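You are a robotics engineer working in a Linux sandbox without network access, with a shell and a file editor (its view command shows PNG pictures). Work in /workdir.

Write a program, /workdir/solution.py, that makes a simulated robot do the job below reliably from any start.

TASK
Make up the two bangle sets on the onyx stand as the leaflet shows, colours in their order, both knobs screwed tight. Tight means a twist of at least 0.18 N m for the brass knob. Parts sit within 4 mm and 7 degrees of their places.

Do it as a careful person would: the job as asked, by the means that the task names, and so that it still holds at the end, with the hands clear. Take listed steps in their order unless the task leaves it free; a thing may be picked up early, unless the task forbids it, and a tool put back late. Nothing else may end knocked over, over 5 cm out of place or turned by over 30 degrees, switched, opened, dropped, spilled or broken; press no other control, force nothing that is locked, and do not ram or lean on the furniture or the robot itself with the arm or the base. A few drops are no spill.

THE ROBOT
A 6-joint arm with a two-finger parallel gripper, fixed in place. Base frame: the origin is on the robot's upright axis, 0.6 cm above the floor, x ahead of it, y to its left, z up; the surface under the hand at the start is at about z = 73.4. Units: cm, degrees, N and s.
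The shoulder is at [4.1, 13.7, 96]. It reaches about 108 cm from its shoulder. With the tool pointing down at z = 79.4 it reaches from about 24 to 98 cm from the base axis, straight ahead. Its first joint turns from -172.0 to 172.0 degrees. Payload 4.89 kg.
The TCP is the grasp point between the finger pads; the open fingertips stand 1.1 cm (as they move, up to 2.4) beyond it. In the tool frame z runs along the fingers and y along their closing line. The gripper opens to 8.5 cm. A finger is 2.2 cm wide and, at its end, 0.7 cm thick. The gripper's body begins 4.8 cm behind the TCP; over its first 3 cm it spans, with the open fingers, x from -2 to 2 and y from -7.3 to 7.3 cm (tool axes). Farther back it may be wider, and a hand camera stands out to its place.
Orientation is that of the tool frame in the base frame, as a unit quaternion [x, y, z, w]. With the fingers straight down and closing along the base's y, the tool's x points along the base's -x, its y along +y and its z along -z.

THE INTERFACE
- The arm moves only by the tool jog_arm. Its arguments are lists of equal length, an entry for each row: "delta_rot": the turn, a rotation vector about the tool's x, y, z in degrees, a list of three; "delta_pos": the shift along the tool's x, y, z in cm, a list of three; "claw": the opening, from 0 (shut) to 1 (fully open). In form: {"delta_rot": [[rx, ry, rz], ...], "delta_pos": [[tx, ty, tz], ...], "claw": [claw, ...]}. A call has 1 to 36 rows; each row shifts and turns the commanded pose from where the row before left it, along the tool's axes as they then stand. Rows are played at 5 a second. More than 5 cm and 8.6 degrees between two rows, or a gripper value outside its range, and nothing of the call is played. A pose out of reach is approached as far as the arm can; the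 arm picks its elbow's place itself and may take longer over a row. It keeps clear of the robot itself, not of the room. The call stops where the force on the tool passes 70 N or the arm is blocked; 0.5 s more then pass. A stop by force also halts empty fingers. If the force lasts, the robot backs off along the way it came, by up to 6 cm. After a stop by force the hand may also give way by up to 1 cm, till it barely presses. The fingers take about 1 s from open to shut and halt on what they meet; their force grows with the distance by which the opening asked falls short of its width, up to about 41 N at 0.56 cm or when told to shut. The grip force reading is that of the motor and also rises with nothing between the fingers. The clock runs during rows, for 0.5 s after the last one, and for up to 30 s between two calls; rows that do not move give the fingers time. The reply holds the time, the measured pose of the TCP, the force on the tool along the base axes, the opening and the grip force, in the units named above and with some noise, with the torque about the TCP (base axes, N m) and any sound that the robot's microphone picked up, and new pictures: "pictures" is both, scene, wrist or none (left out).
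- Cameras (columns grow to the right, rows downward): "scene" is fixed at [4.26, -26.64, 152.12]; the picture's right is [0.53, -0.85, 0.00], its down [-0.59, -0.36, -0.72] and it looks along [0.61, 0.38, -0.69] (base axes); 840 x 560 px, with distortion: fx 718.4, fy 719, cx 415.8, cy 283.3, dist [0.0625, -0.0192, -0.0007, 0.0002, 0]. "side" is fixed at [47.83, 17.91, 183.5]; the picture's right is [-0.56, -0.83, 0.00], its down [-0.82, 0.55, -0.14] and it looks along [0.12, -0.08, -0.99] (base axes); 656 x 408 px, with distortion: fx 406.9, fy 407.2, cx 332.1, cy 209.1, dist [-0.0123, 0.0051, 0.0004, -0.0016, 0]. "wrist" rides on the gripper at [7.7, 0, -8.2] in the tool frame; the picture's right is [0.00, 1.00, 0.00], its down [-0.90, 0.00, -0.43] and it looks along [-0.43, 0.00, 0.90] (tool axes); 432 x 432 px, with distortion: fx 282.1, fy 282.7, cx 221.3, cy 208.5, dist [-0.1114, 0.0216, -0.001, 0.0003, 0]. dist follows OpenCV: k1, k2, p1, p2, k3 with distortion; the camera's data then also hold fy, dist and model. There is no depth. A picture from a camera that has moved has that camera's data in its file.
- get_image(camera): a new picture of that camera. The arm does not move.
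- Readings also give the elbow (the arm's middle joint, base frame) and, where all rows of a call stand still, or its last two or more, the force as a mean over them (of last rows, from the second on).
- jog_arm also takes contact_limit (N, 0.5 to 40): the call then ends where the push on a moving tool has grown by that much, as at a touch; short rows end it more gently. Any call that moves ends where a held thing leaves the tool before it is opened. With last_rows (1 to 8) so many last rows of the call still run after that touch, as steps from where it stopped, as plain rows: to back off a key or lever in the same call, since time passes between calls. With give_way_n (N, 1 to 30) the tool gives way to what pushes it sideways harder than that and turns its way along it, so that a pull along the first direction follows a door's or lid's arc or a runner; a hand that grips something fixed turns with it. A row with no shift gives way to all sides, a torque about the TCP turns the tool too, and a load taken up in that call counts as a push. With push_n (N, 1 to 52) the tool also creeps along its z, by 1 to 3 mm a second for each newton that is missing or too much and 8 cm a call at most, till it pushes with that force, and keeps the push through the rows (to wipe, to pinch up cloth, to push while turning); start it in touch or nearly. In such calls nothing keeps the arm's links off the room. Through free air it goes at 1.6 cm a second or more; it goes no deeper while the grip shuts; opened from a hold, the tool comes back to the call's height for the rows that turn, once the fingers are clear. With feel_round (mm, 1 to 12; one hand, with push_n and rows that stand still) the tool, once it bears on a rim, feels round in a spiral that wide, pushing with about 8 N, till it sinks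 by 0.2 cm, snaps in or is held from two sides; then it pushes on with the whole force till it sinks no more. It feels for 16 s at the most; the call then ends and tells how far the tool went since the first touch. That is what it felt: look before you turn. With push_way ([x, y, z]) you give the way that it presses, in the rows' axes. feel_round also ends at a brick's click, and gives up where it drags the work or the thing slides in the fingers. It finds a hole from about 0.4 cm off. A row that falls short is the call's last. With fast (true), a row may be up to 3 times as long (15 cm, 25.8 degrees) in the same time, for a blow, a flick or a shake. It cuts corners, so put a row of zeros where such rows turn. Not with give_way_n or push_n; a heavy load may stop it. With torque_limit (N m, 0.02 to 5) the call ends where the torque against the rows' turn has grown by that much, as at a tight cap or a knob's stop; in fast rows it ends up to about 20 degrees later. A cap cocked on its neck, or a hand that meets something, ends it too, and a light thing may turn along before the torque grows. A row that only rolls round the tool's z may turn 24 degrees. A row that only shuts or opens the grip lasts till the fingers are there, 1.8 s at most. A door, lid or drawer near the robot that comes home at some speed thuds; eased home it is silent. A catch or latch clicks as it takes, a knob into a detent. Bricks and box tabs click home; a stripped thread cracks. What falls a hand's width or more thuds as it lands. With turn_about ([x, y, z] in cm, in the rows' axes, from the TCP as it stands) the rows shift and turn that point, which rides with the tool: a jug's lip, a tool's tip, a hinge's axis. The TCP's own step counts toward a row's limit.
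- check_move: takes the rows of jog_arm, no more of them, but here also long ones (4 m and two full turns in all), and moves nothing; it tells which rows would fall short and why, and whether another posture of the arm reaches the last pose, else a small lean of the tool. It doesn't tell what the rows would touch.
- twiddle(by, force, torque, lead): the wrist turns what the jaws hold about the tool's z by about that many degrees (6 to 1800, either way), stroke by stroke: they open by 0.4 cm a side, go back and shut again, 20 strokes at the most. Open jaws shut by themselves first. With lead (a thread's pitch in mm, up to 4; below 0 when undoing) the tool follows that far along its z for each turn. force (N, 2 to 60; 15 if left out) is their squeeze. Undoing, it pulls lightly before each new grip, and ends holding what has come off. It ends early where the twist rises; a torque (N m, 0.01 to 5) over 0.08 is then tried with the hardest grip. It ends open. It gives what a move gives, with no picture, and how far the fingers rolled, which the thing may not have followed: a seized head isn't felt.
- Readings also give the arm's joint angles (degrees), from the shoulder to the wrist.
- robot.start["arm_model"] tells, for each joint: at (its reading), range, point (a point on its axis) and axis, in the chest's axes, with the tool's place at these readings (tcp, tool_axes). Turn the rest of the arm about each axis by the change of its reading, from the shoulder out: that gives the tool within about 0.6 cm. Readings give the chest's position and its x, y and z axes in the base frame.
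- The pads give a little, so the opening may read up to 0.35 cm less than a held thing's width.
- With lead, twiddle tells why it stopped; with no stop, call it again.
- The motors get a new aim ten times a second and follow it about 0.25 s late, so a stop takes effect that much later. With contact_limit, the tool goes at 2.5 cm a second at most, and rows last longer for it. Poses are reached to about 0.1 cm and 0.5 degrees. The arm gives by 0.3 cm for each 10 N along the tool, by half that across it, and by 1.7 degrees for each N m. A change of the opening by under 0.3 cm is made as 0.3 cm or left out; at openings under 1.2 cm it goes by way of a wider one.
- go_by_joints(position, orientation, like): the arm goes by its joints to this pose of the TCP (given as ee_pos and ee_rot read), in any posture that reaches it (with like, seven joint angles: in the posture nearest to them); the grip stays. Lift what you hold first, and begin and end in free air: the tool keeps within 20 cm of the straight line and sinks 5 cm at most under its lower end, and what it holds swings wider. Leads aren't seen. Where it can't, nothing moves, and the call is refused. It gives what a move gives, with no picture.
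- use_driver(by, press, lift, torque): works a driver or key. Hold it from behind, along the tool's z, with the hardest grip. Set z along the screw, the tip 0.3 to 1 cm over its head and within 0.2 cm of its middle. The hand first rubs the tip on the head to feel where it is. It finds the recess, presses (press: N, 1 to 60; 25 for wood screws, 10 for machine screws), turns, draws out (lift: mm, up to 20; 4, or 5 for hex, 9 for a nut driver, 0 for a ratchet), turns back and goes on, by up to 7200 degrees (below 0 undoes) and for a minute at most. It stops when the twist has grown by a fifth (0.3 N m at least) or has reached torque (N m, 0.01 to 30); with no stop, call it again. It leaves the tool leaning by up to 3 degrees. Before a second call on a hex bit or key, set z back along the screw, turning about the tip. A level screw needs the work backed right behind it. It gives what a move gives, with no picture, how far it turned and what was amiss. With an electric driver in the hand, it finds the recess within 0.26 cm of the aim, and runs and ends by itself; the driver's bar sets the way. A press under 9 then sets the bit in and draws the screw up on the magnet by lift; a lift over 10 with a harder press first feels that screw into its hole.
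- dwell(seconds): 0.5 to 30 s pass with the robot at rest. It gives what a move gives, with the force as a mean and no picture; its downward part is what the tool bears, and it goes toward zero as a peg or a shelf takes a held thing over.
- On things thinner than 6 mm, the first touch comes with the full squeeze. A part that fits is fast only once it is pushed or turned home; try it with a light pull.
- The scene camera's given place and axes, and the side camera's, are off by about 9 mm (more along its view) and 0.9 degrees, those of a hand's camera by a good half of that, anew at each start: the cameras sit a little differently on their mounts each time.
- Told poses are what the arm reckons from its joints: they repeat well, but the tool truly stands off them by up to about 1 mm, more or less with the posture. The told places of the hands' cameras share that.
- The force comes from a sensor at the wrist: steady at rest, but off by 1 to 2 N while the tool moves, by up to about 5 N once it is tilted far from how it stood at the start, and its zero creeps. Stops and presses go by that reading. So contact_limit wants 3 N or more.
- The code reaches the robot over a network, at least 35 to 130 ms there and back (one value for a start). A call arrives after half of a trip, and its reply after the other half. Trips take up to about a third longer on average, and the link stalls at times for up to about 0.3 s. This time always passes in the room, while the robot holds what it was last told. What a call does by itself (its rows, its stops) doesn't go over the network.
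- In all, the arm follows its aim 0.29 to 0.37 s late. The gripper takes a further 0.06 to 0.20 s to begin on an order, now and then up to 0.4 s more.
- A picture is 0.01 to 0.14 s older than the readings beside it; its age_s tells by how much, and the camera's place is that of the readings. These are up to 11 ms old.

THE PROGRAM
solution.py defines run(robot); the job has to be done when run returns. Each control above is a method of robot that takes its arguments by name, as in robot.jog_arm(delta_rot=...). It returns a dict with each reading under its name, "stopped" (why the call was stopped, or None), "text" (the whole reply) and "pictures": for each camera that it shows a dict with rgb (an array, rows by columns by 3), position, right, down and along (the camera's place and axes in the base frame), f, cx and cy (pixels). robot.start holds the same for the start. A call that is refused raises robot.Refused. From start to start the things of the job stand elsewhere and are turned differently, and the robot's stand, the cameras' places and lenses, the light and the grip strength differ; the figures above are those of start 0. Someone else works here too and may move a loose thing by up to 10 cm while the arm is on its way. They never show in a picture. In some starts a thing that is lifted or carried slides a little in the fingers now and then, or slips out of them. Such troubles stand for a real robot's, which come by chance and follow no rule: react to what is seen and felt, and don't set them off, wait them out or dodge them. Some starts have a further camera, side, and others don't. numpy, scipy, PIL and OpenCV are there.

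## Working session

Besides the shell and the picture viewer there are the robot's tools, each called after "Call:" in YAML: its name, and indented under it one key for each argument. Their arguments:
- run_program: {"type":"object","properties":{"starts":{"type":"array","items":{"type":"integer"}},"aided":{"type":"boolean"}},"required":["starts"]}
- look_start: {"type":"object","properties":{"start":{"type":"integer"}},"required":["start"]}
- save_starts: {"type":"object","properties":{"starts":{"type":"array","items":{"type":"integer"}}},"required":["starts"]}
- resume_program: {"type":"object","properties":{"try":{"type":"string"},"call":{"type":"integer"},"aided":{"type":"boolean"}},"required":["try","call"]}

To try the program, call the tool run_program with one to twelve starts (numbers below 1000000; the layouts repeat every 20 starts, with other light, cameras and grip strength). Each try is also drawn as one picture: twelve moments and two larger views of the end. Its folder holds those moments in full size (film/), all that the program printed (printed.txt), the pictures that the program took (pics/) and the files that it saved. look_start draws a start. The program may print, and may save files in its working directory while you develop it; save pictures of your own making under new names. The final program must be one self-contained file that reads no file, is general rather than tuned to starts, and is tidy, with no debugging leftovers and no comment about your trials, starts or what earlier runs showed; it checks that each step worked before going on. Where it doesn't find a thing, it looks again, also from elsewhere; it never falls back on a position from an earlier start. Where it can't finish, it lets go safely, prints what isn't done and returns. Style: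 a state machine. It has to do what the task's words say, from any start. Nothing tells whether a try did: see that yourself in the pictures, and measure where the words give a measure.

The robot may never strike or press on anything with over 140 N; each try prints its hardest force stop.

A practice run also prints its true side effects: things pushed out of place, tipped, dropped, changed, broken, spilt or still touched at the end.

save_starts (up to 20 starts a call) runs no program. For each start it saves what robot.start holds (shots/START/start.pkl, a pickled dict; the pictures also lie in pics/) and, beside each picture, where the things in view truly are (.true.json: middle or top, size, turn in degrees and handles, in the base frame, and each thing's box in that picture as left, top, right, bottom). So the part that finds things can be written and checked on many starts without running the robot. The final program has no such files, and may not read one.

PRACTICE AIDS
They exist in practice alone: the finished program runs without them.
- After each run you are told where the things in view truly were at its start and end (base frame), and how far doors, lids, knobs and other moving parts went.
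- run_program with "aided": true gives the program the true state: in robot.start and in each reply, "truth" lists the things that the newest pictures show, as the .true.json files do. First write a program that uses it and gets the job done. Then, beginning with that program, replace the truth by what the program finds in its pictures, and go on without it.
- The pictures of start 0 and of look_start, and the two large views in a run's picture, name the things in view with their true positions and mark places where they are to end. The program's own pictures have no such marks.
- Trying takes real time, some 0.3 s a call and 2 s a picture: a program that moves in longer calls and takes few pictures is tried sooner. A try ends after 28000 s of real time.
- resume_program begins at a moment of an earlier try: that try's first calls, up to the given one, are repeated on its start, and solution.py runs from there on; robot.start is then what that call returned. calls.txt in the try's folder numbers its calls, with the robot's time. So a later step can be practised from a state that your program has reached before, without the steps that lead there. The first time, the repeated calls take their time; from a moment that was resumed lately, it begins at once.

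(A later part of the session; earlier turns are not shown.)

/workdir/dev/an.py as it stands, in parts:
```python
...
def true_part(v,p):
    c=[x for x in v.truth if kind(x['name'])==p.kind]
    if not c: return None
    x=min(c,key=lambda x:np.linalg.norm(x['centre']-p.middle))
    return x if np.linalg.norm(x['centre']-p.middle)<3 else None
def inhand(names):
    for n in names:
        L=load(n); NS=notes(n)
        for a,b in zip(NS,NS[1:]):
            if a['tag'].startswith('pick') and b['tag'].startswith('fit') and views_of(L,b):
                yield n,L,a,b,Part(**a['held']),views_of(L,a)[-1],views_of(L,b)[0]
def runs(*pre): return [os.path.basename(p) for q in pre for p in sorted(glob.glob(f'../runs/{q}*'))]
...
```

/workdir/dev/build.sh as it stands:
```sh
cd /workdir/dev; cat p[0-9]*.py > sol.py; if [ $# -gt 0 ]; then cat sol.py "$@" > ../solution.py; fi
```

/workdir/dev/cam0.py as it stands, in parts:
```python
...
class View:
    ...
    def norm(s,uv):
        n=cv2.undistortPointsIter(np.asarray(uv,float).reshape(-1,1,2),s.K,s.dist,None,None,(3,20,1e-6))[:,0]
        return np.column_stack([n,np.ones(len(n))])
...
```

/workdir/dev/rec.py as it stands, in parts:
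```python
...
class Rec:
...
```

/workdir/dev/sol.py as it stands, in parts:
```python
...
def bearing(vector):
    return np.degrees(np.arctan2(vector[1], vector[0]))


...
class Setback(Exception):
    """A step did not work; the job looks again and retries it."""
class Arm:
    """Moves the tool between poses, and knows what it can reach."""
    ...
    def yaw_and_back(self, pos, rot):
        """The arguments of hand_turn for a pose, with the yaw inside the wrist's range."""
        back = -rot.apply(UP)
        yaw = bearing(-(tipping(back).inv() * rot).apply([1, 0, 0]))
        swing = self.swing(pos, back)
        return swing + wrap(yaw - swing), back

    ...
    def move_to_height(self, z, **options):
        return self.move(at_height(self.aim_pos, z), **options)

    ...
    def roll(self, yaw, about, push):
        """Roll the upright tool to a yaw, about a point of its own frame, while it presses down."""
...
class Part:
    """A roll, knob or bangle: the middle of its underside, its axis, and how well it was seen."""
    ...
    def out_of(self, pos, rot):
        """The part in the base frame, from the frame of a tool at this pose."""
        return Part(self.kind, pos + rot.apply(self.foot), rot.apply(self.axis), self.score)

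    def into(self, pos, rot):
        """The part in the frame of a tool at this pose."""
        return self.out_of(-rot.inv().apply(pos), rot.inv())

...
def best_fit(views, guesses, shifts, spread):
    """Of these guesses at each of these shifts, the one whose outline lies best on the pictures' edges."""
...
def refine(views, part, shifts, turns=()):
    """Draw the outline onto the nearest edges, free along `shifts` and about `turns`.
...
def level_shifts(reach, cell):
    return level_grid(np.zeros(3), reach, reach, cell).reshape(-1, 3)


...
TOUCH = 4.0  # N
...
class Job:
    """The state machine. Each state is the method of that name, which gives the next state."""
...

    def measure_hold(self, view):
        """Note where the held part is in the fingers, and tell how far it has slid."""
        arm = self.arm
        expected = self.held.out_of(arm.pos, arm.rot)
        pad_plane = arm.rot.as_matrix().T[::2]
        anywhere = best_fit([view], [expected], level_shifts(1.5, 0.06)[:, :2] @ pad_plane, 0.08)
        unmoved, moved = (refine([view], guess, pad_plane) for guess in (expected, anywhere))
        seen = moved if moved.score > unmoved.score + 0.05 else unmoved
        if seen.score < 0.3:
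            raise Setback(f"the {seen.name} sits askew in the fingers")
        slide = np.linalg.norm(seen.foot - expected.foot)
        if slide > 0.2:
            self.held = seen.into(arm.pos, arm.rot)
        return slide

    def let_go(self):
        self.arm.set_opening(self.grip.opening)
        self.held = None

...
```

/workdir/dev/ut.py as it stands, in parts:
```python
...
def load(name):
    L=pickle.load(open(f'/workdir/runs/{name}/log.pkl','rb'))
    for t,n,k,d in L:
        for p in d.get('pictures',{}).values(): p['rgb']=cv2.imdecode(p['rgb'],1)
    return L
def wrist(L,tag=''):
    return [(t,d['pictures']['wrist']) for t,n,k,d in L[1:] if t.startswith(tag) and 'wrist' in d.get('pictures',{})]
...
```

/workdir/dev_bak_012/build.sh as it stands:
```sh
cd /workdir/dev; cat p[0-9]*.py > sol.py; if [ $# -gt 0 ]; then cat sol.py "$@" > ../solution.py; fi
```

```bash
cd /workdir/dev; python - <<'E'
s=open('p7_job.py').read()
a=s.index("    def measure_hold(self, view):"); b=s.index("    def let_go(self):")
s=s[:a]+'''    def measure_hold(self, view):
        """Note where the held part is in the fingers, and tell how far it has slid along their pads."""
        arm = self.arm
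        expected, axes = self.held.out_of(arm.pos, arm.rot), arm.rot.as_matrix().T
        anywhere = best_fit([view], [expected], level_shifts(1.5, 0.06)[:, :2] @ axes[::2], 0.08)
        unmoved, moved = (refine([view], guess, axes) for guess in (expected, anywhere))
        seen = (moved if moved.score > unmoved.score + 0.05 else unmoved).into(arm.pos, arm.rot)
        if seen.score < 0.3:
            raise Setback(f"the {seen.name} sits askew in the fingers")
        seen.foot[1] = self.held.foot[1]
        slide = np.linalg.norm(seen.foot - self.held.foot)
        if slide > 0.2:
            self.held = seen
        return slide

'''+s[b:]
open('p7_job.py','w').write(s)
E
sh build.sh
cat > t28.py <<'E'
from an import *
import sol
R={}
class A: pass
for n,L,a,b,h,v0,v in inhand(runs('010','011','012','013','021')):
    if v.gap<1: continue
    j=sol.Job.__new__(sol.Job); j.arm=A(); j.arm.pos,j.arm.rot=v.hp,v.hr; j.held=sol.Part(h.kind,h.foot.copy(),h.axis.copy())
    p=h.out_of(v.hp,v.hr); x=true_part(v,p)
    s=j.measure_hold(v)
    q=j.held.out_of(v.hp,v.hr)
    e=(q.middle-x['centre']) if x else np.zeros(3)
    R.setdefault(h.kind if h.kind in('roll','knob','white') else 'b',[]).append([s,np.hypot(*e[:2]),e[2]])
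    if s>0.17: print(n,h.kind,round(s,2),'true slide',None if not x else np.round(x['centre']-p.middle,2),'err',np.round(e,2))
for k,X in R.items(): print(k,len(X)); print(np.percentile(X,[0,5,50,95,100],axis=0))
E
python t28.py; awk 'length>120' sol.py | wc -l; python -m pyflakes sol.py 2>&1 | head
```

```text
010_start1 blue 0.26 true slide [-0.04 -0.13  0.27] err [ 0.01  0.16 -0.01]
010_start3 white 0.24 true slide [ 0.27 -0.25  0.  ] err [-0.15  0.05  0.04]
010_start6 pink 0.18 true slide [ 0.04 -0.    0.01] err [-0.04  0.   -0.01]
010_start6 white 0.2 true slide [0.05 0.01 0.01] err [-0.05 -0.01 -0.01]
010_start6 pink 0.22 true slide [0.01 0.05 0.02] err [-0.07 -0.08  0.19]
011_start13 white 0.19 true slide [-0.08 -0.02  0.05] err [ 0.08  0.02 -0.05]
011_start5 gold 0.37 true slide [-0.02 -0.01 -0.4 ] err [-0.01  0.06  0.04]
012_start11 pink 0.18 true slide [-0.06 -0.07  0.12] err [ 0.06  0.07 -0.12]
012_start12 white 0.26 true slide [ 0.13 -0.25  0.09] err [0.   0.06 0.01]
012_start15 white 0.26 true slide [-0.22 -0.21  0.02] err [0.03 0.05 0.07]
013_start18 white 0.2 true slide [0.02 0.01 0.1 ] err [-0.08  0.05  0.09]
013_start19 green 0.23 true slide [ 0.08 -0.03  0.  ] err [-0.13  0.08  0.22]
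021_start9 roll 0.28 true slide [ 0.03 -0.08 -0.31] err [-0.08  0.08  0.04]
roll 47
[[ 0.02  0.01 -0.15]
 [ 0.02  0.03 -0.13]
 [ 0.07  0.07 -0.05]
 [ 0.11  0.14  0.03]
 [ 0.28  0.18  0.04]]
b 188
[[ 0.    0.01 -0.26]
 [ 0.02  0.02 -0.14]
 [ 0.05  0.07 -0.04]
 [ 0.14  0.15  0.03]
 [ 0.37  0.18  0.22]]
white 38
[[ 0.02  0.01 -0.13]
 [ 0.03  0.02 -0.12]
 [ 0.08  0.06 -0.03]
 [ 0.24  0.16  0.04]
 [ 0.26  0.17  0.09]]
knob 46
[[ 0.02  0.   -0.13]
 [ 0.02  0.   -0.1 ]
 [ 0.07  0.    0.  ]
 [ 0.14  0.13  0.02]
 [ 0.14  0.14  0.04]]
0
python3.13: No module named pyflakes
```

```bash
cd /workdir/dev; cp sol.py ../solution.py; cp sol.py ../solution_v3.py; grep -n "truth\|pickle\|open(\|imwrite\|save" ../solution.py; python -c "import ast;ast.parse(open('../solution.py').read())"; md5sum ../solution.py
```

```text
bb2cb4e4ca70f510f8ed908869dbd314  ../solution.py
```

Call:
run_program:
  starts: [1004,1105,1206,1309,1410,1511]

```text
start 1004: the program ran to its end; ended at 1180 s after 552 calls; force stops 0; side effects: none; picture: runs/022_start1004/film.png
truly, at the start (base frame, cm): onyx bangle stand middle [69.8, -39.5, 80.0], turned 33.0 degrees; velvet roll middle [87.8, -15.6, 78.2], turned 64.0 degrees; gold stone bangle middle [80.7, -23.1, 74.4], turned 64.0 degrees; red stone bangle middle [55.1, -17.9, 74.3], turned -43.0 degrees; white stone bangle middle [96.2, -8.3, 74.2], turned -50.0 degrees; white stone bangle middle [88.1, -3.3, 74.2], turned -20.0 degrees; red stone bangle middle [64.6, -11.2, 74.3], turned 177.0 degrees; gold stone bangle middle [72.9, -16.3, 74.4], turned -44.0 degrees; velvet roll middle [49.4, -60.9, 78.2], turned 6.0 degrees; blue stone bangle middle [55.5, -33.8, 74.4], turned -43.0 degrees; pink stone bangle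 middle [39.9, -52.1, 74.3], turned -145.0 degrees; green stone bangle middle [65.2, -24.9, 74.2], turned -151.0 degrees; green stone bangle middle [31.6, -45.9, 74.2], turned 147.0 degrees; pink stone bangle middle [44.7, -37.5, 74.3], turned -166.0 degrees; blue stone bangle middle [54.7, -53.4, 74.4], turned 161.0 degrees; brass knob middle [89.0, -28.9, 74.9], turned -30.0 degrees
truly, at the end (base frame, cm): onyx bangle stand middle [68.0, -41.6, 80.0], turned 40.0 degrees; velvet roll middle [63.5, -45.3, 80.6], turned 49.0 degrees; gold stone bangle middle [72.5, -37.9, 76.8], turned -2.0 degrees; red stone bangle middle [72.4, -37.9, 78.2], turned 61.0 degrees; white stone bangle middle [72.4, -38.0, 79.5], turned -55.0 degrees; white stone bangle middle [72.4, -37.9, 80.7], turned -58.0 degrees; red stone bangle middle [72.5, -37.9, 81.9], turned 151.0 degrees; gold stone bangle middle [72.5, -37.9, 83.4], turned -54.0 degrees; velvet roll middle [72.4, -37.8, 80.6], turned 34.0 degrees; blue stone bangle middle [63.6, -45.3, 83.4], turned -48.0 degrees; pink stone bangle middle [63.5, -45.3, 81.9], turned -128.0 degrees; green stone bangle middle [63.5, -45.4, 79.5], turned 151.0 degrees; green stone bangle middle [63.6, -45.3, 80.7], turned -53.0 degrees; pink stone bangle middle [63.5, -45.4, 78.2], turned -39.0 degrees; blue stone bangle middle [63.5, -45.3, 76.8], turned 169.0 degrees; brass knob middle [72.5, -37.8, 86.5], turned -71.0 degrees
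START_THREAD: the knob is not in the fingers
CHECK: the stand has been moved
CHECK: the knob is not yet screwed home
Both sets are made up, and both knobs are tight

start 1105: the program ran to its end; ended at 1239 s after 566 calls; force stops 0; side effects: none; picture: runs/022_start1105/film.png
truly, at the start (base frame, cm): onyx bangle stand middle [36.5, -53.8, 81.2], turned 33.0 degrees; velvet roll middle [62.1, -57.2, 79.4], turned 64.0 degrees; gold stone bangle middle [57.8, -35.9, 75.6], turned 38.0 degrees; red stone bangle middle [35.1, -39.7, 75.4], turned 10.0 degrees; white stone bangle middle [69.8, -31.6, 75.4], turned -24.0 degrees; white stone bangle middle [45.6, -35.6, 75.4], turned 29.0 degrees; red stone bangle middle [53.8, -26.4, 75.4], turned 30.0 degrees; gold stone bangle middle [55.8, -48.9, 75.6], turned 100.0 degrees; velvet roll middle [11.6, -70.8, 79.4], turned -68.0 degrees; blue stone bangle middle [18.4, -86.4, 75.6], turned 153.0 degrees; pink stone bangle middle [38.1, -71.6, 75.4], turned 146.0 degrees; green stone bangle middle [16.3, -57.7, 75.4], turned -21.0 degrees; green stone bangle middle [2.9, -63.8, 75.4], turned 110.0 degrees; pink stone bangle middle [52.2, -64.6, 75.4], turned -16.0 degrees; blue stone bangle middle [19.7, -68.0, 75.6], turned -164.0 degrees; brass knob middle [76.4, -40.3, 76.1], turned 42.0 degrees
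truly, at the end (base frame, cm): onyx bangle stand middle [36.5, -53.8, 81.2], turned 33.0 degrees; velvet roll middle [31.6, -57.0, 81.8], turned 77.0 degrees; gold stone bangle middle [41.3, -50.6, 84.5], turned 29.0 degrees; red stone bangle middle [41.2, -50.6, 79.4], turned -5.0 degrees; white stone bangle middle [41.4, -50.6, 81.8], turned -57.0 degrees; white stone bangle middle [41.3, -50.6, 80.7], turned 46.0 degrees; red stone bangle middle [41.3, -50.5, 83.1], turned -149.0 degrees; gold stone bangle middle [41.3, -50.6, 78.0], turned 115.0 degrees; velvet roll middle [41.3, -50.6, 81.8], turned -38.0 degrees; blue stone bangle middle [31.6, -57.0, 84.5], turned -173.0 degrees; pink stone bangle middle [31.6, -56.9, 83.1], turned -165.0 degrees; green stone bangle middle [31.6, -57.0, 80.6], turned 30.0 degrees; green stone bangle middle [31.6, -57.0, 81.8], turned 98.0 degrees; pink stone bangle middle [31.5, -57.1, 79.4], turned -37.0 degrees; blue stone bangle middle [31.6, -57.0, 78.0], turned -116.0 degrees; brass knob middle [31.6, -56.9, 87.7], turned 72.0 degrees
PICK: there is no knob under the hand
FIT: the knob has slid in the fingers
Both sets are made up, and both knobs are tight

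start 1206: the program ran to its end; ended at 1164 s after 510 calls; force stops 0; side effects: none; picture: runs/022_start1206/film.png
truly, at the start (base frame, cm): onyx bangle stand middle [57.0, -47.5, 80.2], turned -59.0 degrees; velvet roll middle [76.7, -42.6, 78.4], turned 107.0 degrees; gold stone bangle middle [71.1, -3.6, 74.6], turned -145.0 degrees; red stone bangle middle [77.8, -9.2, 74.4], turned -145.0 degrees; white stone bangle middle [72.0, -28.7, 74.4], turned -101.0 degrees; white stone bangle middle [85.3, -35.9, 74.4], turned -121.0 degrees; red stone bangle middle [86.1, -21.4, 74.4], turned -148.0 degrees; gold stone bangle middle [62.7, -18.8, 74.6], turned -129.0 degrees; velvet roll middle [39.8, -53.4, 78.4], turned -131.0 degrees; blue stone bangle middle [18.8, -59.3, 74.6], turned 29.0 degrees; pink stone bangle middle [44.0, -72.6, 74.4], turned 82.0 degrees; green stone bangle middle [51.8, -20.9, 74.4], turned 9.0 degrees; green stone bangle middle [31.6, -68.5, 74.4], turned -174.0 degrees; pink stone bangle middle [40.4, -35.6, 74.4], turned -41.0 degrees; blue stone bangle middle [32.7, -42.5, 74.6], turned -155.0 degrees; brass knob middle [62.0, -33.1, 75.1], turned 51.0 degrees
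truly, at the end (base frame, cm): onyx bangle stand middle [57.0, -47.5, 80.2], turned -59.0 degrees; velvet roll middle [54.0, -42.5, 80.8], turned -151.0 degrees; gold stone bangle middle [54.0, -42.5, 83.5], turned 110.0 degrees; red stone bangle middle [54.1, -42.6, 78.4], turned -81.0 degrees; white stone bangle middle [54.1, -42.6, 79.6], turned -37.0 degrees; white stone bangle middle [54.0, -42.6, 80.8], turned -57.0 degrees; red stone bangle middle [54.0, -42.5, 82.1], turned -153.0 degrees; gold stone bangle middle [54.1, -42.5, 77.0], turned -124.0 degrees; velvet roll middle [59.9, -52.5, 80.8], turned -30.0 degrees; blue stone bangle middle [59.9, -52.5, 83.5], turned 106.0 degrees; pink stone bangle middle [59.8, -52.4, 78.4], turned -175.0 degrees; green stone bangle middle [60.0, -52.5, 80.8], turned 80.0 degrees; green stone bangle middle [59.9, -52.5, 79.6], turned -47.0 degrees; pink stone bangle middle [59.9, -52.5, 82.1], turned -175.0 degrees; blue stone bangle middle [59.9, -52.5, 76.9], turned 101.0 degrees; brass knob middle [54.0, -42.5, 86.7], turned 91.0 degrees
Both sets are made up, and both knobs are tight

start 1309: the program ran to its end; ended at 1143 s after 513 calls; force stops 0; side effects: none; picture: runs/022_start1309/film.png
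truly, at the start (base frame, cm): onyx bangle stand middle [69.3, 14.1, 81.3], turned -89.0 degrees; velvet roll middle [73.7, 37.2, 79.5], turned 40.0 degrees; gold stone bangle middle [58.8, 29.6, 75.7], turned 94.0 degrees; red stone bangle middle [65.2, 46.7, 75.6], turned -173.0 degrees; white stone bangle middle [58.6, 40.9, 75.5], turned -169.0 degrees; white stone bangle middle [59.1, -0.8, 75.5], turned 109.0 degrees; red stone bangle middle [45.3, 45.8, 75.6], turned 127.0 degrees; gold stone bangle middle [80.8, 18.8, 75.7], turned -86.0 degrees; velvet roll middle [79.1, -22.2, 79.5], turned 135.0 degrees; blue stone bangle middle [58.9, -21.2, 75.7], turned -173.0 degrees; pink stone bangle middle [87.3, -13.7, 75.6], turned 12.0 degrees; green stone bangle middle [67.0, -8.9, 75.5], turned 162.0 degrees; green stone bangle middle [77.3, -2.2, 75.5], turned 22.0 degrees; pink stone bangle middle [68.5, -26.8, 75.6], turned -168.0 degrees; blue stone bangle middle [54.5, 17.1, 75.7], turned -167.0 degrees; brass knob middle [73.6, 54.6, 76.2], turned 32.0 degrees
truly, at the end (base frame, cm): onyx bangle stand middle [69.3, 14.0, 81.3], turned -89.0 degrees; velvet roll middle [69.2, 19.9, 81.9], turned 22.0 degrees; gold stone bangle middle [69.3, 19.9, 84.7], turned 93.0 degrees; red stone bangle middle [69.2, 19.9, 79.6], turned 159.0 degrees; white stone bangle middle [69.3, 19.9, 82.0], turned 166.0 degrees; white stone bangle middle [69.3, 19.7, 80.8], turned -156.0 degrees; red stone bangle middle [69.2, 19.8, 83.2], turned 136.0 degrees; gold stone bangle middle [69.2, 19.8, 78.1], turned -46.0 degrees; velvet roll middle [69.4, 8.2, 81.9], turned -152.0 degrees; blue stone bangle middle [69.5, 8.3, 78.1], turned 162.0 degrees; pink stone bangle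 middle [69.4, 8.3, 83.2], turned 28.0 degrees; green stone bangle middle [69.4, 8.3, 80.8], turned -176.0 degrees; green stone bangle middle [69.5, 8.2, 82.0], turned 36.0 degrees; pink stone bangle middle [69.4, 8.3, 79.5], turned -148.0 degrees; blue stone bangle middle [69.5, 8.3, 84.7], turned -111.0 degrees; brass knob middle [69.4, 8.3, 87.8], turned -58.0 degrees
Both sets are made up, and both knobs are tight

start 1410: the program ran to its end; ended at 1405 s after 645 calls; force stops 0; side effects: none; picture: runs/022_start1410/film.png
truly, at the start (base frame, cm): onyx bangle stand middle [74.4, 6.9, 81.0], turned -172.0 degrees; velvet roll middle [54.4, 48.8, 79.2], turned -129.0 degrees; gold stone bangle middle [52.8, 38.9, 75.4], turned 52.0 degrees; red stone bangle middle [52.0, 27.2, 75.3], turned 46.0 degrees; white stone bangle middle [70.9, 44.7, 75.2], turned 164.0 degrees; white stone bangle middle [54.3, 3.3, 75.2], turned -36.0 degrees; red stone bangle middle [65.0, 24.4, 75.3], turned 125.0 degrees; gold stone bangle middle [78.9, 21.6, 75.4], turned -90.0 degrees; velvet roll middle [63.6, -22.1, 79.2], turned 47.0 degrees; blue stone bangle middle [54.2, -28.4, 75.4], turned -93.0 degrees; pink stone bangle middle [100.4, -16.6, 75.3], turned -171.0 degrees; green stone bangle middle [54.2, 17.7, 75.2], turned -46.0 degrees; green stone bangle middle [82.4, -24.6, 75.2], turned -70.0 degrees; pink stone bangle middle [69.3, -10.1, 75.3], turned 156.0 degrees; blue stone bangle middle [57.5, -7.9, 75.4], turned -159.0 degrees; brass knob middle [78.1, 31.0, 75.9], turned 143.0 degrees
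truly, at the end (base frame, cm): onyx bangle stand middle [74.4, 6.9, 81.0], turned -172.0 degrees; velvet roll middle [80.1, 7.7, 81.6], turned 116.0 degrees; gold stone bangle middle [80.2, 7.7, 84.4], turned -117.0 degrees; red stone bangle middle [80.2, 7.8, 82.9], turned -67.0 degrees; white stone bangle middle [80.2, 7.7, 81.7], turned 57.0 degrees; white stone bangle middle [80.1, 7.7, 80.5], turned 27.0 degrees; red stone bangle middle [80.0, 7.7, 79.3], turned 45.0 degrees; gold stone bangle middle [80.2, 7.7, 77.8], turned 170.0 degrees; velvet roll middle [68.7, 6.1, 81.6], turned -17.0 degrees; blue stone bangle middle [68.7, 6.1, 84.4], turned -74.0 degrees; pink stone bangle middle [68.7, 6.1, 82.9], turned 116.0 degrees; green stone bangle middle [68.7, 6.1, 81.7], turned 92.0 degrees; green stone bangle middle [68.7, 6.0, 80.5], turned -125.0 degrees; pink stone bangle middle [68.6, 6.1, 79.2], turned 99.0 degrees; blue stone bangle middle [68.8, 6.1, 77.8], turned -99.0 degrees; brass knob middle [80.1, 7.7, 87.5], turned 28.0 degrees
FIT: stopped in row 6: the held thing left the tool; the commanded pose is now the measured one
APPROACH: the knob is not where it was seen
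Both sets are made up, and both knobs are tight

start 1511: the program ran to its end; ended at 1142 s after 510 calls; force stops 0; side effects: none; picture: runs/022_start1511/film.png
truly, at the start (base frame, cm): onyx bangle stand middle [55.2, -40.5, 80.9], turned -125.0 degrees; velvet roll middle [73.4, -41.6, 79.1], turned -98.0 degrees; gold stone bangle middle [69.6, -11.7, 75.3], turned 138.0 degrees; red stone bangle middle [54.1, -22.9, 75.1], turned 152.0 degrees; white stone bangle middle [60.6, -10.1, 75.1], turned -31.0 degrees; white stone bangle middle [89.7, -30.9, 75.1], turned -83.0 degrees; red stone bangle middle [42.0, -32.0, 75.1], turned 98.0 degrees; gold stone bangle middle [67.5, -21.9, 75.3], turned 71.0 degrees; velvet roll middle [49.7, -68.4, 79.1], turned 165.0 degrees; blue stone bangle middle [27.9, -50.7, 75.3], turned 47.0 degrees; pink stone bangle middle [30.4, -65.2, 75.1], turned -110.0 degrees; green stone bangle middle [38.4, -44.6, 75.1], turned 48.0 degrees; green stone bangle middle [23.1, -58.8, 75.1], turned -136.0 degrees; pink stone bangle middle [64.3, -51.3, 75.1], turned -141.0 degrees; blue stone bangle middle [54.4, -61.3, 75.3], turned -61.0 degrees; brass knob middle [79.4, -20.3, 75.8], turned 36.0 degrees
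truly, at the end (base frame, cm): onyx bangle stand middle [55.2, -40.5, 80.9], turned -125.0 degrees; velvet roll middle [58.5, -35.8, 81.5], turned -92.0 degrees; gold stone bangle middle [58.6, -35.8, 84.2], turned 122.0 degrees; red stone bangle middle [58.5, -35.8, 79.1], turned -129.0 degrees; white stone bangle middle [58.5, -35.8, 80.3], turned -58.0 degrees; white stone bangle middle [58.4, -35.8, 81.5], turned -89.0 degrees; red stone bangle middle [58.5, -35.8, 82.8], turned -88.0 degrees; gold stone bangle middle [58.5, -35.8, 77.7], turned 68.0 degrees; velvet roll middle [51.8, -45.2, 81.5], turned -118.0 degrees; blue stone bangle middle [51.9, -45.2, 84.2], turned 108.0 degrees; pink stone bangle middle [51.6, -45.2, 82.8], turned -64.0 degrees; green stone bangle middle [51.9, -45.2, 80.3], turned 156.0 degrees; green stone bangle middle [51.8, -45.3, 81.5], turned -130.0 degrees; pink stone bangle middle [51.7, -45.1, 79.1], turned 173.0 degrees; blue stone bangle middle [51.8, -45.3, 77.6], turned -36.0 degrees; brass knob middle [51.8, -45.2, 87.4], turned 11.0 degrees
Both sets are made up, and both knobs are tight
```

```bash
cd /workdir/runs/022_start1004; ls; ls pics | tail -24; tail -90 calls.txt | cut -c1-260
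```

```text
calls.txt
film
film.png
pics
printed.txt
solution.py
509_wrist.json
509_wrist.png
520_wrist.json
520_wrist.png
524_wrist.json
524_wrist.png
527_wrist.json
527_wrist.png
530_wrist.json
530_wrist.png
533_wrist.json
533_wrist.png
555_wrist.json
555_wrist.png
566_wrist.json
566_wrist.png
569_wrist.json
569_wrist.png
574_wrist.json
574_wrist.png
581_wrist.json
581_wrist.png
602_wrist.json
602_wrist.png
463 730.2 s jog_arm
464 737.2 s jog_arm
465 738.4 s jog_arm
466 739.4 s dwell
467 741.1 s jog_arm
468 742.0 s jog_arm
469 746.5 s jog_arm
470 747.5 s dwell
471 747.5 s get_image
472 748.7 s jog_arm
473 749.7 s dwell
474 749.7 s get_image
475 751.2 s jog_arm
476 752.2 s dwell
477 752.3 s get_image
478 753.4 s jog_arm
479 754.5 s dwell
480 754.5 s get_image
481 756.2 s jog_arm
482 757.3 s dwell
483 757.3 s get_image
484 758.8 s jog_arm
485 759.8 s dwell
486 761.2 s jog_arm
487 763.8 s jog_arm
488 764.6 s jog_arm
489 766.2 s jog_arm
490 769.7 s jog_arm
491 770.5 s jog_arm
492 812.4 s twiddle
493 813.2 s jog_arm
494 855.1 s twiddle
495 855.9 s jog_arm
496 898.1 s twiddle
497 898.9 s jog_arm
498 938.6 s twiddle
499 939.5 s jog_arm
500 941.7 s jog_arm
501 942.7 s dwell
502 942.8 s get_image
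503 943.9 s jog_arm
504 944.9 s dwell
505 946.5 s jog_arm
506 947.3 s jog_arm
507 948.2 s jog_arm
508 949.0 s jog_arm
509 952.4 s jog_arm
510 953.2 s jog_arm
511 958.9 s jog_arm
512 960.0 s dwell
513 960.0 s get_image
514 965.5 s jog_arm
515 966.6 s dwell
516 966.6 s get_image
517 968.2 s jog_arm
518 969.2 s dwell
519 976.0 s jog_arm
520 977.1 s dwell
521 977.1 s get_image
522 978.0 s jog_arm
523 980.6 s jog_arm
524 982.0 s jog_arm
525 983.9 s jog_arm
526 986.4 s jog_arm
527 987.4 s dwell
528 987.5 s get_image
529 989.6 s jog_arm
530 991.9 s jog_arm
531 996.2 s jog_arm
532 1003.8 s jog_arm
533 1005.9 s jog_arm
534 1007.2 s jog_arm
535 1011.4 s jog_arm
536 1054.1 s twiddle
537 1054.9 s jog_arm
538 1095.9 s twiddle
539 1096.7 s jog_arm
540 1138.9 s twiddle
541 1139.7 s jog_arm
542 1167.3 s twiddle
543 1168.2 s jog_arm
544 1169.8 s jog_arm
545 1170.8 s dwell
546 1170.9 s get_image
547 1172.0 s jog_arm
548 1173.0 s dwell
549 1174.4 s jog_arm
550 1177.7 s jog_arm
551 1178.5 s jog_arm
552 1179.5 s jog_arm
```

View /workdir/runs/022_start1004/film.png

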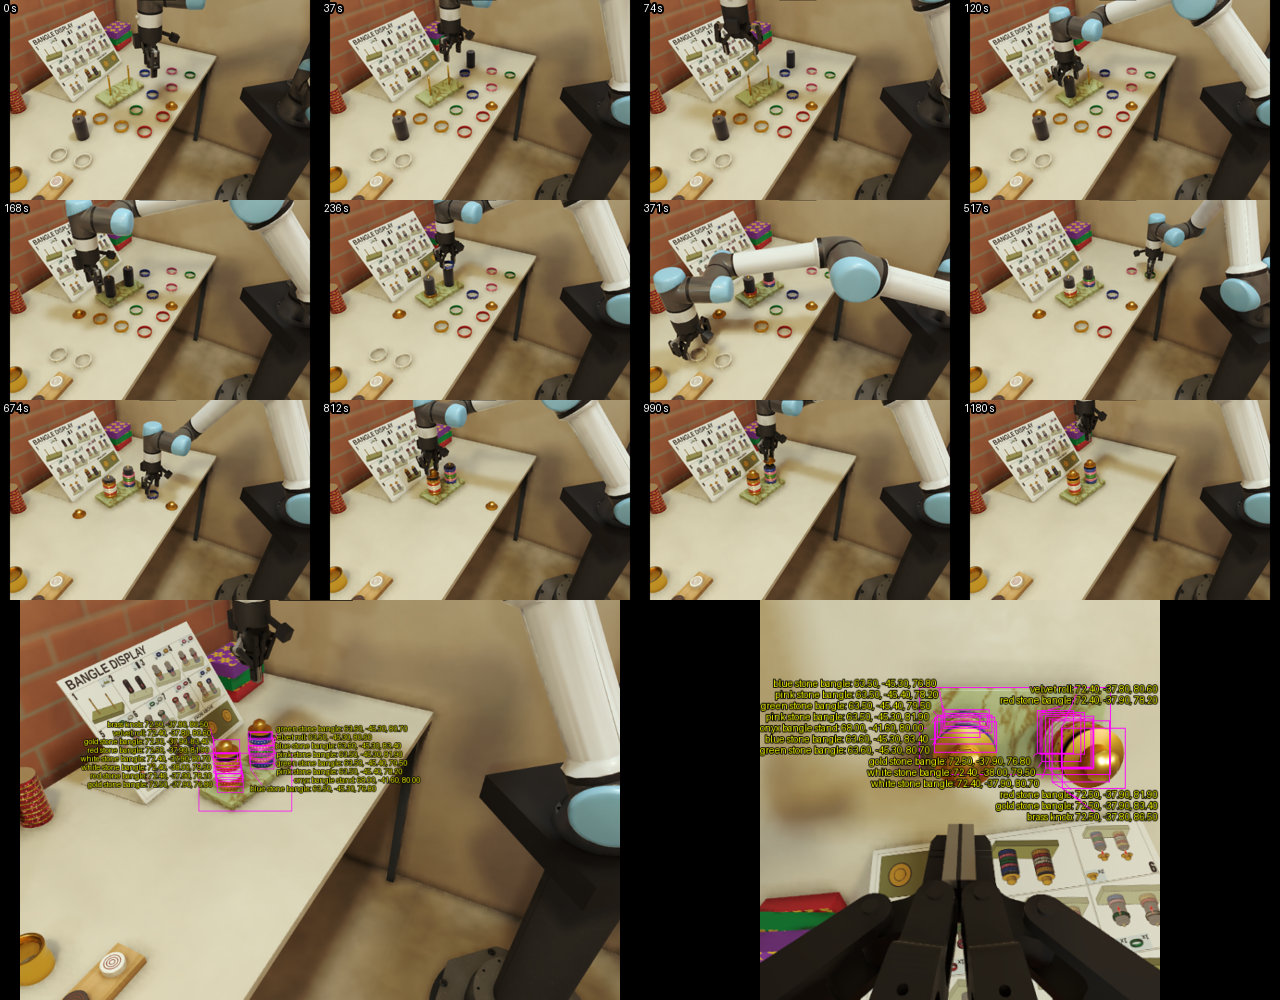

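```bash
cd /workdir/runs/022_start1004; sed -n 445,475p calls.txt; ls pics | grep png | tail -22; cat /workdir/dev/rec.py /workdir/dev/dbg.py; cat /workdir/dev/short.py
```

```text
445 698.1 s get_image
446 700.2 s jog_arm
447 701.3 s dwell
448 701.3 s get_image
449 702.8 s jog_arm
450 703.9 s dwell
451 710.7 s jog_arm
452 711.7 s dwell
453 711.8 s get_image
454 712.6 s jog_arm
455 715.3 s jog_arm
456 716.7 s jog_arm
457 718.5 s jog_arm
458 720.4 s jog_arm
459 721.4 s dwell
460 721.4 s get_image
461 723.6 s jog_arm
462 725.9 s jog_arm
463 730.2 s jog_arm
464 737.2 s jog_arm
465 738.4 s jog_arm
466 739.4 s dwell
467 741.1 s jog_arm
468 742.0 s jog_arm
469 746.5 s jog_arm
470 747.5 s dwell
471 747.5 s get_image
472 748.7 s jog_arm
473 749.7 s dwell
474 749.7 s get_image
475 751.2 s jog_arm
442_wrist.png
447_wrist.png
455_wrist.png
467_wrist.png
470_wrist.png
476_wrist.png
483_wrist.png
493_wrist.png
496_wrist.png
502_wrist.png
509_wrist.png
520_wrist.png
524_wrist.png
527_wrist.png
530_wrist.png
533_wrist.png
555_wrist.png
566_wrist.png
569_wrist.png
574_wrist.png
581_wrist.png
602_wrist.png


import pickle as _pickle
class Rec:
    def __init__(s, robot):
        s.r = robot; s.start = robot.start; s.Refused = robot.Refused; s.log = [('start', 'start', {}, robot.start)]; s.tag = ''
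    def __getattr__(s, name):
        f = getattr(s.r, name)
        def call(**k):
            d = f(**k); s.log.append((s.tag, name, k, d)); return d
        return call
    def save(s):
        out = []
        for t, n, k, d in s.log:
            d = dict(d); d['pictures'] = {c: dict(p, rgb=cv2.imencode('.png', np.asarray(p['rgb']))[1]) for c, p in d.get('pictures', {}).items()}
            out.append((t, n, k, d))
        _pickle.dump(out, open('log.pkl', 'wb'))

import copy as _copy
np.set_printoptions(precision=2, suppress=True)
def run(robot):
    r = Rec(robot); job = Job(r); notes = []
    def wrapper(name):
        f = getattr(job, name)
        def g():
            r.tag = f'{name} {16 - len(job.steps)}'; n0 = len(r.log); job.dbg = job.dbg2 = None
            try:
                return f()
            except Exception as e:
                job.dbg2 = repr(e); raise
            finally:
                notes.append(dict(tag=r.tag, n0=n0, n1=len(r.log), mount=job.mount.copy(), stand=job.stand and (job.stand.middle.copy(), job.stand.yaw),
                                  held=job.held and vars(job.held).copy(), target=job.target and vars(job.target).copy(), parts=job.table and [vars(p).copy() for p in job.table.parts],
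                                  cost=getattr(job.table, 'cost', None), dbg=repr(job.dbg), dbg2=repr(job.dbg2)))
        setattr(job, name, g)
    for s in State:
        if s is not State.END: wrapper(s.name.lower())
    try: job.run()
    finally:
        r.save(); _pickle.dump((notes, job.stand and job.stand.pattern), open('notes.pkl', 'wb'))

_steps = leaflet_steps
def leaflet_steps():
    s = _steps(); return s[:2] + s[-2:]
```

```bash
cd /workdir/runs/022_start1004; python - <<'E'
import cv2,numpy as np,json
ims=[]
for n in (496,502,509,520,524,527,530,533):
    im=cv2.imread(f'pics/{n}_wrist.png'); j=json.load(open(f'pics/{n}_wrist.json')); print(n,j['position'],j['along'])
    cv2.putText(im,str(n),(3,20),0,.7,(255,0,0),2); ims.append(im)
cv2.imwrite('/workdir/v/a.png',np.vstack([np.hstack(ims[:4]),np.hstack(ims[4:])]))
E
ls film
```

```text
496 [82.11, -25.28, 99.61] [0.3794, -0.2028, -0.9027]
502 [82.18, -25.43, 87.58] [0.3795, -0.2028, -0.9027]
509 [70.32, -29.93, 100.92] [0.2383, -0.3582, -0.9027]
520 [66.38, -29.5, 105.75] [0.3423, -0.2577, -0.9035]
524 [60.56, -29.29, 99.66] [0.3839, -0.1937, -0.9029]
527 [63.96, -34.46, 111.6] [0.3217, -0.29, -0.9013]
530 [61.83, -32.38, 105.69] [0.3181, -0.291, -0.9023]
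533 [69.73, -22.47, 99.65] [0.0739, -0.4211, -0.904]
00_0s.png
01_37s.png
02_74s.png
03_120s.png
04_168s.png
05_236s.png
06_371s.png
07_517s.png
08_674s.png
09_812s.png
10_990s.png
11_1180s.png
```

View /workdir/v/a.png

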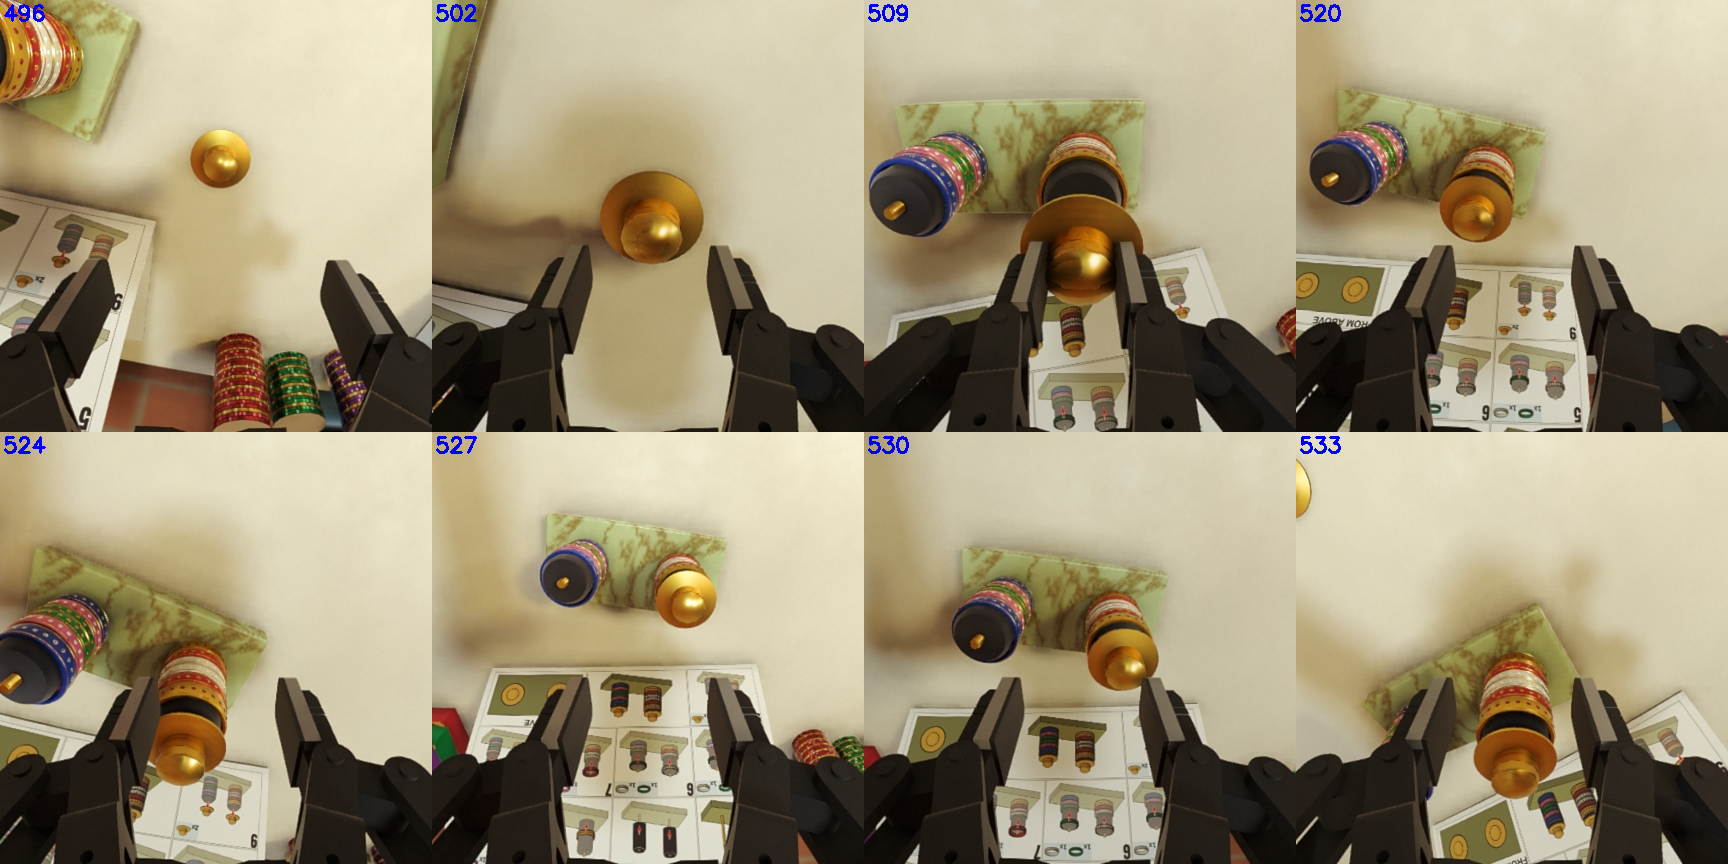

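```bash
cd /workdir/dev; cat > rs1.py <<'E'


def run(robot):
    r = Rec(robot)
    st = dict(robot.start)
    print(st['text'][:900]); print(list(st))
    pos = np.array(st['ee_pos']); rot = Rotation.from_quat(st['ee_rot'])
    print('joints', st.get('joint angles'))
    j6 = st['joint angles'][-1]
    def show(d):
        print(d['time_s'], d['ee_pos'], 'gap', d['finger_gap'], 'F', d['force'], 'M', d['moment'], d['joint angles'], d['stopped'])
    swing = bearing(pos - [4.1, 0, 0])
    try:
        arm = Arm(r)
        swing = arm.swing(arm.pos)
    except Exception as e:
        print('no model', e); return
    for turn in (145, -145):
        arm.roll(swing + turn, np.zeros(3), TOUCH); print(arm.reply['text']); 
        robot.get_image(camera='scene'); robot.get_image(camera='wrist')
    c = arm.move_to_height(arm.pos[2] + 1.2, step=0.1, touch=2 * TOUCH); print(c, arm.reply['text'])
    robot.get_image(camera='scene'); robot.get_image(camera='wrist')
E
sed -i 's/        arm = Arm(r)/        arm = Arm(r); arm.opening = 0.0/' rs1.py; sh build.sh rec.py rs1.py
```

```text
(no output)
```

Call:
resume_program:
  try: "022_start1004"
  call: 462

```text
start 1004: the program ran to its end; ended at 741 s after 9 calls; force stops 0; side effects: none; picture: runs/023_start1004/film.png
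truly, at the start (base frame, cm): onyx bangle stand middle [69.8, -39.5, 80.0], turned 33.0 degrees; velvet roll middle [87.8, -15.6, 78.2], turned 64.0 degrees; gold stone bangle middle [80.7, -23.1, 74.4], turned 64.0 degrees; red stone bangle middle [55.1, -17.9, 74.3], turned -43.0 degrees; white stone bangle middle [96.2, -8.3, 74.2], turned -50.0 degrees; white stone bangle middle [88.1, -3.3, 74.2], turned -20.0 degrees; red stone bangle middle [64.6, -11.2, 74.3], turned 177.0 degrees; gold stone bangle middle [72.9, -16.3, 74.4], turned -44.0 degrees; velvet roll middle [49.4, -60.9, 78.2], turned 6.0 degrees; blue stone bangle middle [55.5, -33.8, 74.4], turned -43.0 degrees; pink stone bangle middle [39.9, -52.1, 74.3], turned -145.0 degrees; green stone bangle middle [65.2, -24.9, 74.2], turned -151.0 degrees; green stone bangle middle [31.6, -45.9, 74.2], turned 147.0 degrees; pink stone bangle middle [44.7, -37.5, 74.3], turned -166.0 degrees; blue stone bangle middle [54.7, -53.4, 74.4], turned 161.0 degrees; brass knob middle [89.0, -28.9, 74.9], turned -30.0 degrees
truly, at the end (base frame, cm): onyx bangle stand middle [69.4, -42.1, 80.0], turned 40.0 degrees; velvet roll middle [64.9, -45.9, 80.6], turned 48.0 degrees; gold stone bangle middle [73.9, -38.4, 76.8], turned -2.0 degrees; red stone bangle middle [73.8, -38.5, 78.2], turned 61.0 degrees; white stone bangle middle [73.8, -38.6, 79.5], turned -55.0 degrees; white stone bangle middle [73.8, -38.5, 80.7], turned -58.0 degrees; red stone bangle middle [73.8, -38.6, 81.9], turned 151.0 degrees; gold stone bangle middle [73.8, -38.5, 83.4], turned -54.0 degrees; velvet roll middle [73.8, -38.5, 80.6], turned 34.0 degrees; blue stone bangle middle [65.0, -46.0, 83.4], turned -48.0 degrees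; pink stone bangle middle [64.9, -45.9, 81.9], turned -128.0 degrees; green stone bangle middle [64.9, -46.0, 79.5], turned 151.0 degrees; green stone bangle middle [65.0, -45.9, 80.7], turned -53.0 degrees; pink stone bangle middle [64.9, -46.0, 78.2], turned -39.0 degrees; blue stone bangle middle [64.9, -45.9, 76.8], turned 169.0 degrees; brass knob middle [73.8, -38.4, 87.3], turned 90.0 degrees
time_s: 725.9
ee_pos: [74.56, -36.23, 89.07]
ee_rot: [0.474, 0.881, 0.001, 0.0]
force: [0.1, -0.2, 0.8]
moment: [0.04, 0.03, 0.0]
finger_gap: 2.97
grip_force: 43.9
joint angles: [-37.8, 44.0, 0.0, 65.8, 109.8, 89.9, 18.8]
elbow: [29.71, -17.6, 126.6]
joints allow a turn about the tool's z of: [150.0, -190.0]
chest position: [0.0, -0.0, 96.0]
chest axes: [[1.0, 0.0, 0.0], [0.0, 1.0, 0.0], [0.0, 0.0, 1.0]]
stopped in row 9: the force on the tool changed by as much as was asked; the commanded pose now lies on the row's line, as far along as the tool got
['stopped', 'text', 'time_s', 'ee_pos', 'ee_rot', 'force', 'moment', 'finger_gap', 'grip_force', 'joint angles', 'elbow', "joints allow a turn about the tool's z of", 'chest position', 'chest axes', 'stopped in row 9', 'pictures', 'arm_model']
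joints [-37.8, 44.0, 0.0, 65.8, 109.8, 89.9, 18.8]
time_s: 730.2
ee_pos: [74.62, -35.91, 89.07]
ee_rot: [-0.674, 0.738, 0.003, 0.003]
force: [-0.9, 2.6, 0.1]
moment: [0.05, -0.01, -0.02]
finger_gap: 0.0
grip_force: 32.1
joint angles: [-37.7, 43.9, 0.0, 65.9, 109.6, 89.6, -122.5]
elbow: [29.69, -17.49, 126.61]
joints allow a turn about the tool's z of: [290.0, -50.0]
chest position: [0.0, 0.01, 96.0]
chest axes: [[1.0, 0.0, 0.0], [0.0, 1.0, -0.0001], [0.0, 0.0001, 1.0]]
stopped in row 19: the held thing left the tool; the commanded pose is now the measured one
time_s: 737.3
ee_pos: [74.7, -35.74, 88.71]
ee_rot: [1.0, -0.026, 0.001, -0.003]
force: [2.7, 6.0, 3.4]
moment: [0.14, 0.11, 0.0]
finger_gap: 0.0
grip_force: 31.9
joint angles: [-37.6, 44.1, 0.0, 66.3, 110.2, 89.6, 145.5]
elbow: [29.9, -17.49, 126.49]
joints allow a turn about the tool's z of: [30.0, -320.0]
chest position: [0.0, 0.02, 96.0]
chest axes: [[1.0, 0.0, 0.0], [0.0, 1.0, -0.0002], [0.0, 0.0002, 1.0]]
False time_s: 740.7
ee_pos: [74.61, -35.98, 89.79]
ee_rot: [1.0, -0.024, 0.0, -0.003]
force: [0.2, 0.2, 0.2]
moment: [0.0, 0.04, -0.01]
finger_gap: 0.0
grip_force: 32.3
joint angles: [-37.7, 43.6, 0.0, 65.4, 108.8, 89.6, 145.0]
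elbow: [29.61, -17.39, 126.79]
joints allow a turn about the tool's z of: [30.0, -320.0]
chest position: [0.0, -0.0, 96.0]
chest axes: [[1.0, 0.0, 0.0], [0.0, 1.0, 0.0], [0.0, 0.0, 1.0]]
```

```bash
cd /workdir/runs/023_start1004; ls pics; python - <<'E'
import cv2,numpy as np,json,glob
ims=[]
for f in sorted(glob.glob('pics/*wrist.png'))[-4:]:
    im=cv2.imread(f); cv2.putText(im,f[5:8],(3,20),0,.7,(255,0,0),2); ims.append(im)
cv2.imwrite('/workdir/v/a.png',np.hstack(ims))
E
```

```text
514_scene.json
514_scene.png
515_wrist.json
515_wrist.png
517_scene.json
517_scene.png
518_wrist.json
518_wrist.png
520_scene.json
520_scene.png
521_wrist.json
521_wrist.png
```

View /workdir/v/a.png

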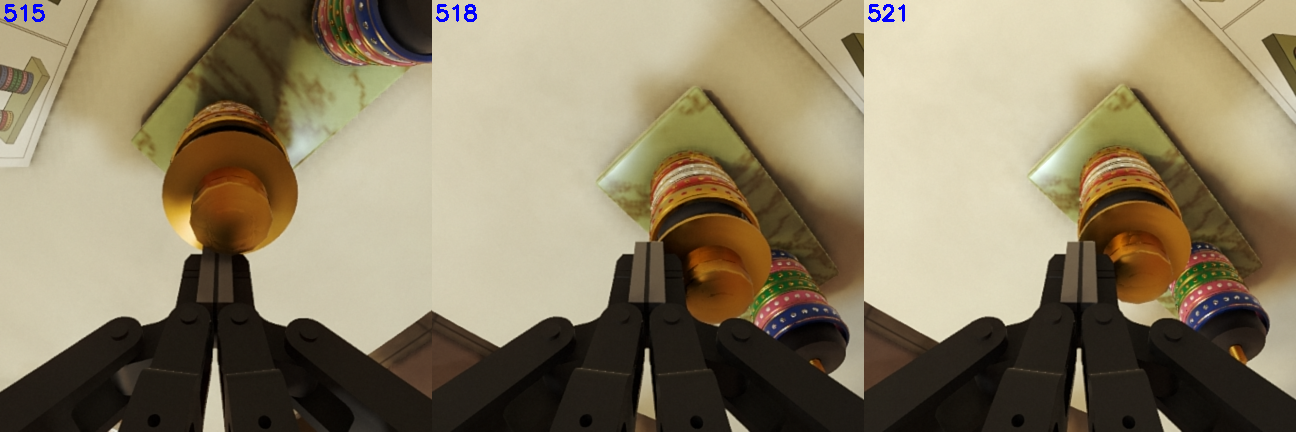

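```bash
cd /workdir/dev; cat > rs2.py <<'E'


def show(robot, d):
    t = robot.get_image(camera='scene')['truth']
    k = [(x['centre'], x.get('turn'), x.get('tilt')) for x in t if 'knob' in x['name'] or 'stand' in x['name']]
    print(d['time_s'], d['ee_pos'], 'gap', d['finger_gap'], 'F', d['force'], 'M', d['moment'], d['joint angles'][-1], (d['stopped'] or '')[:40], k)
def run(robot):
    arm = Arm(robot); arm.opening = 0.0
    swing = arm.swing(arm.pos); y0 = arm.yaw_and_back(arm.pos, arm.rot)[0]
    print([x for x in robot.get_image(camera='scene')['truth'] if 'knob' in x['name']])
    show(robot, robot.start); robot.get_image(camera='wrist')
    for y in np.linspace(y0, swing + 145, 11)[1:]:
        arm.roll(y, np.zeros(3), TOUCH); show(robot, arm.reply); robot.get_image(camera='wrist')
E
sh build.sh rs2.py
```

```text
(no output)
```

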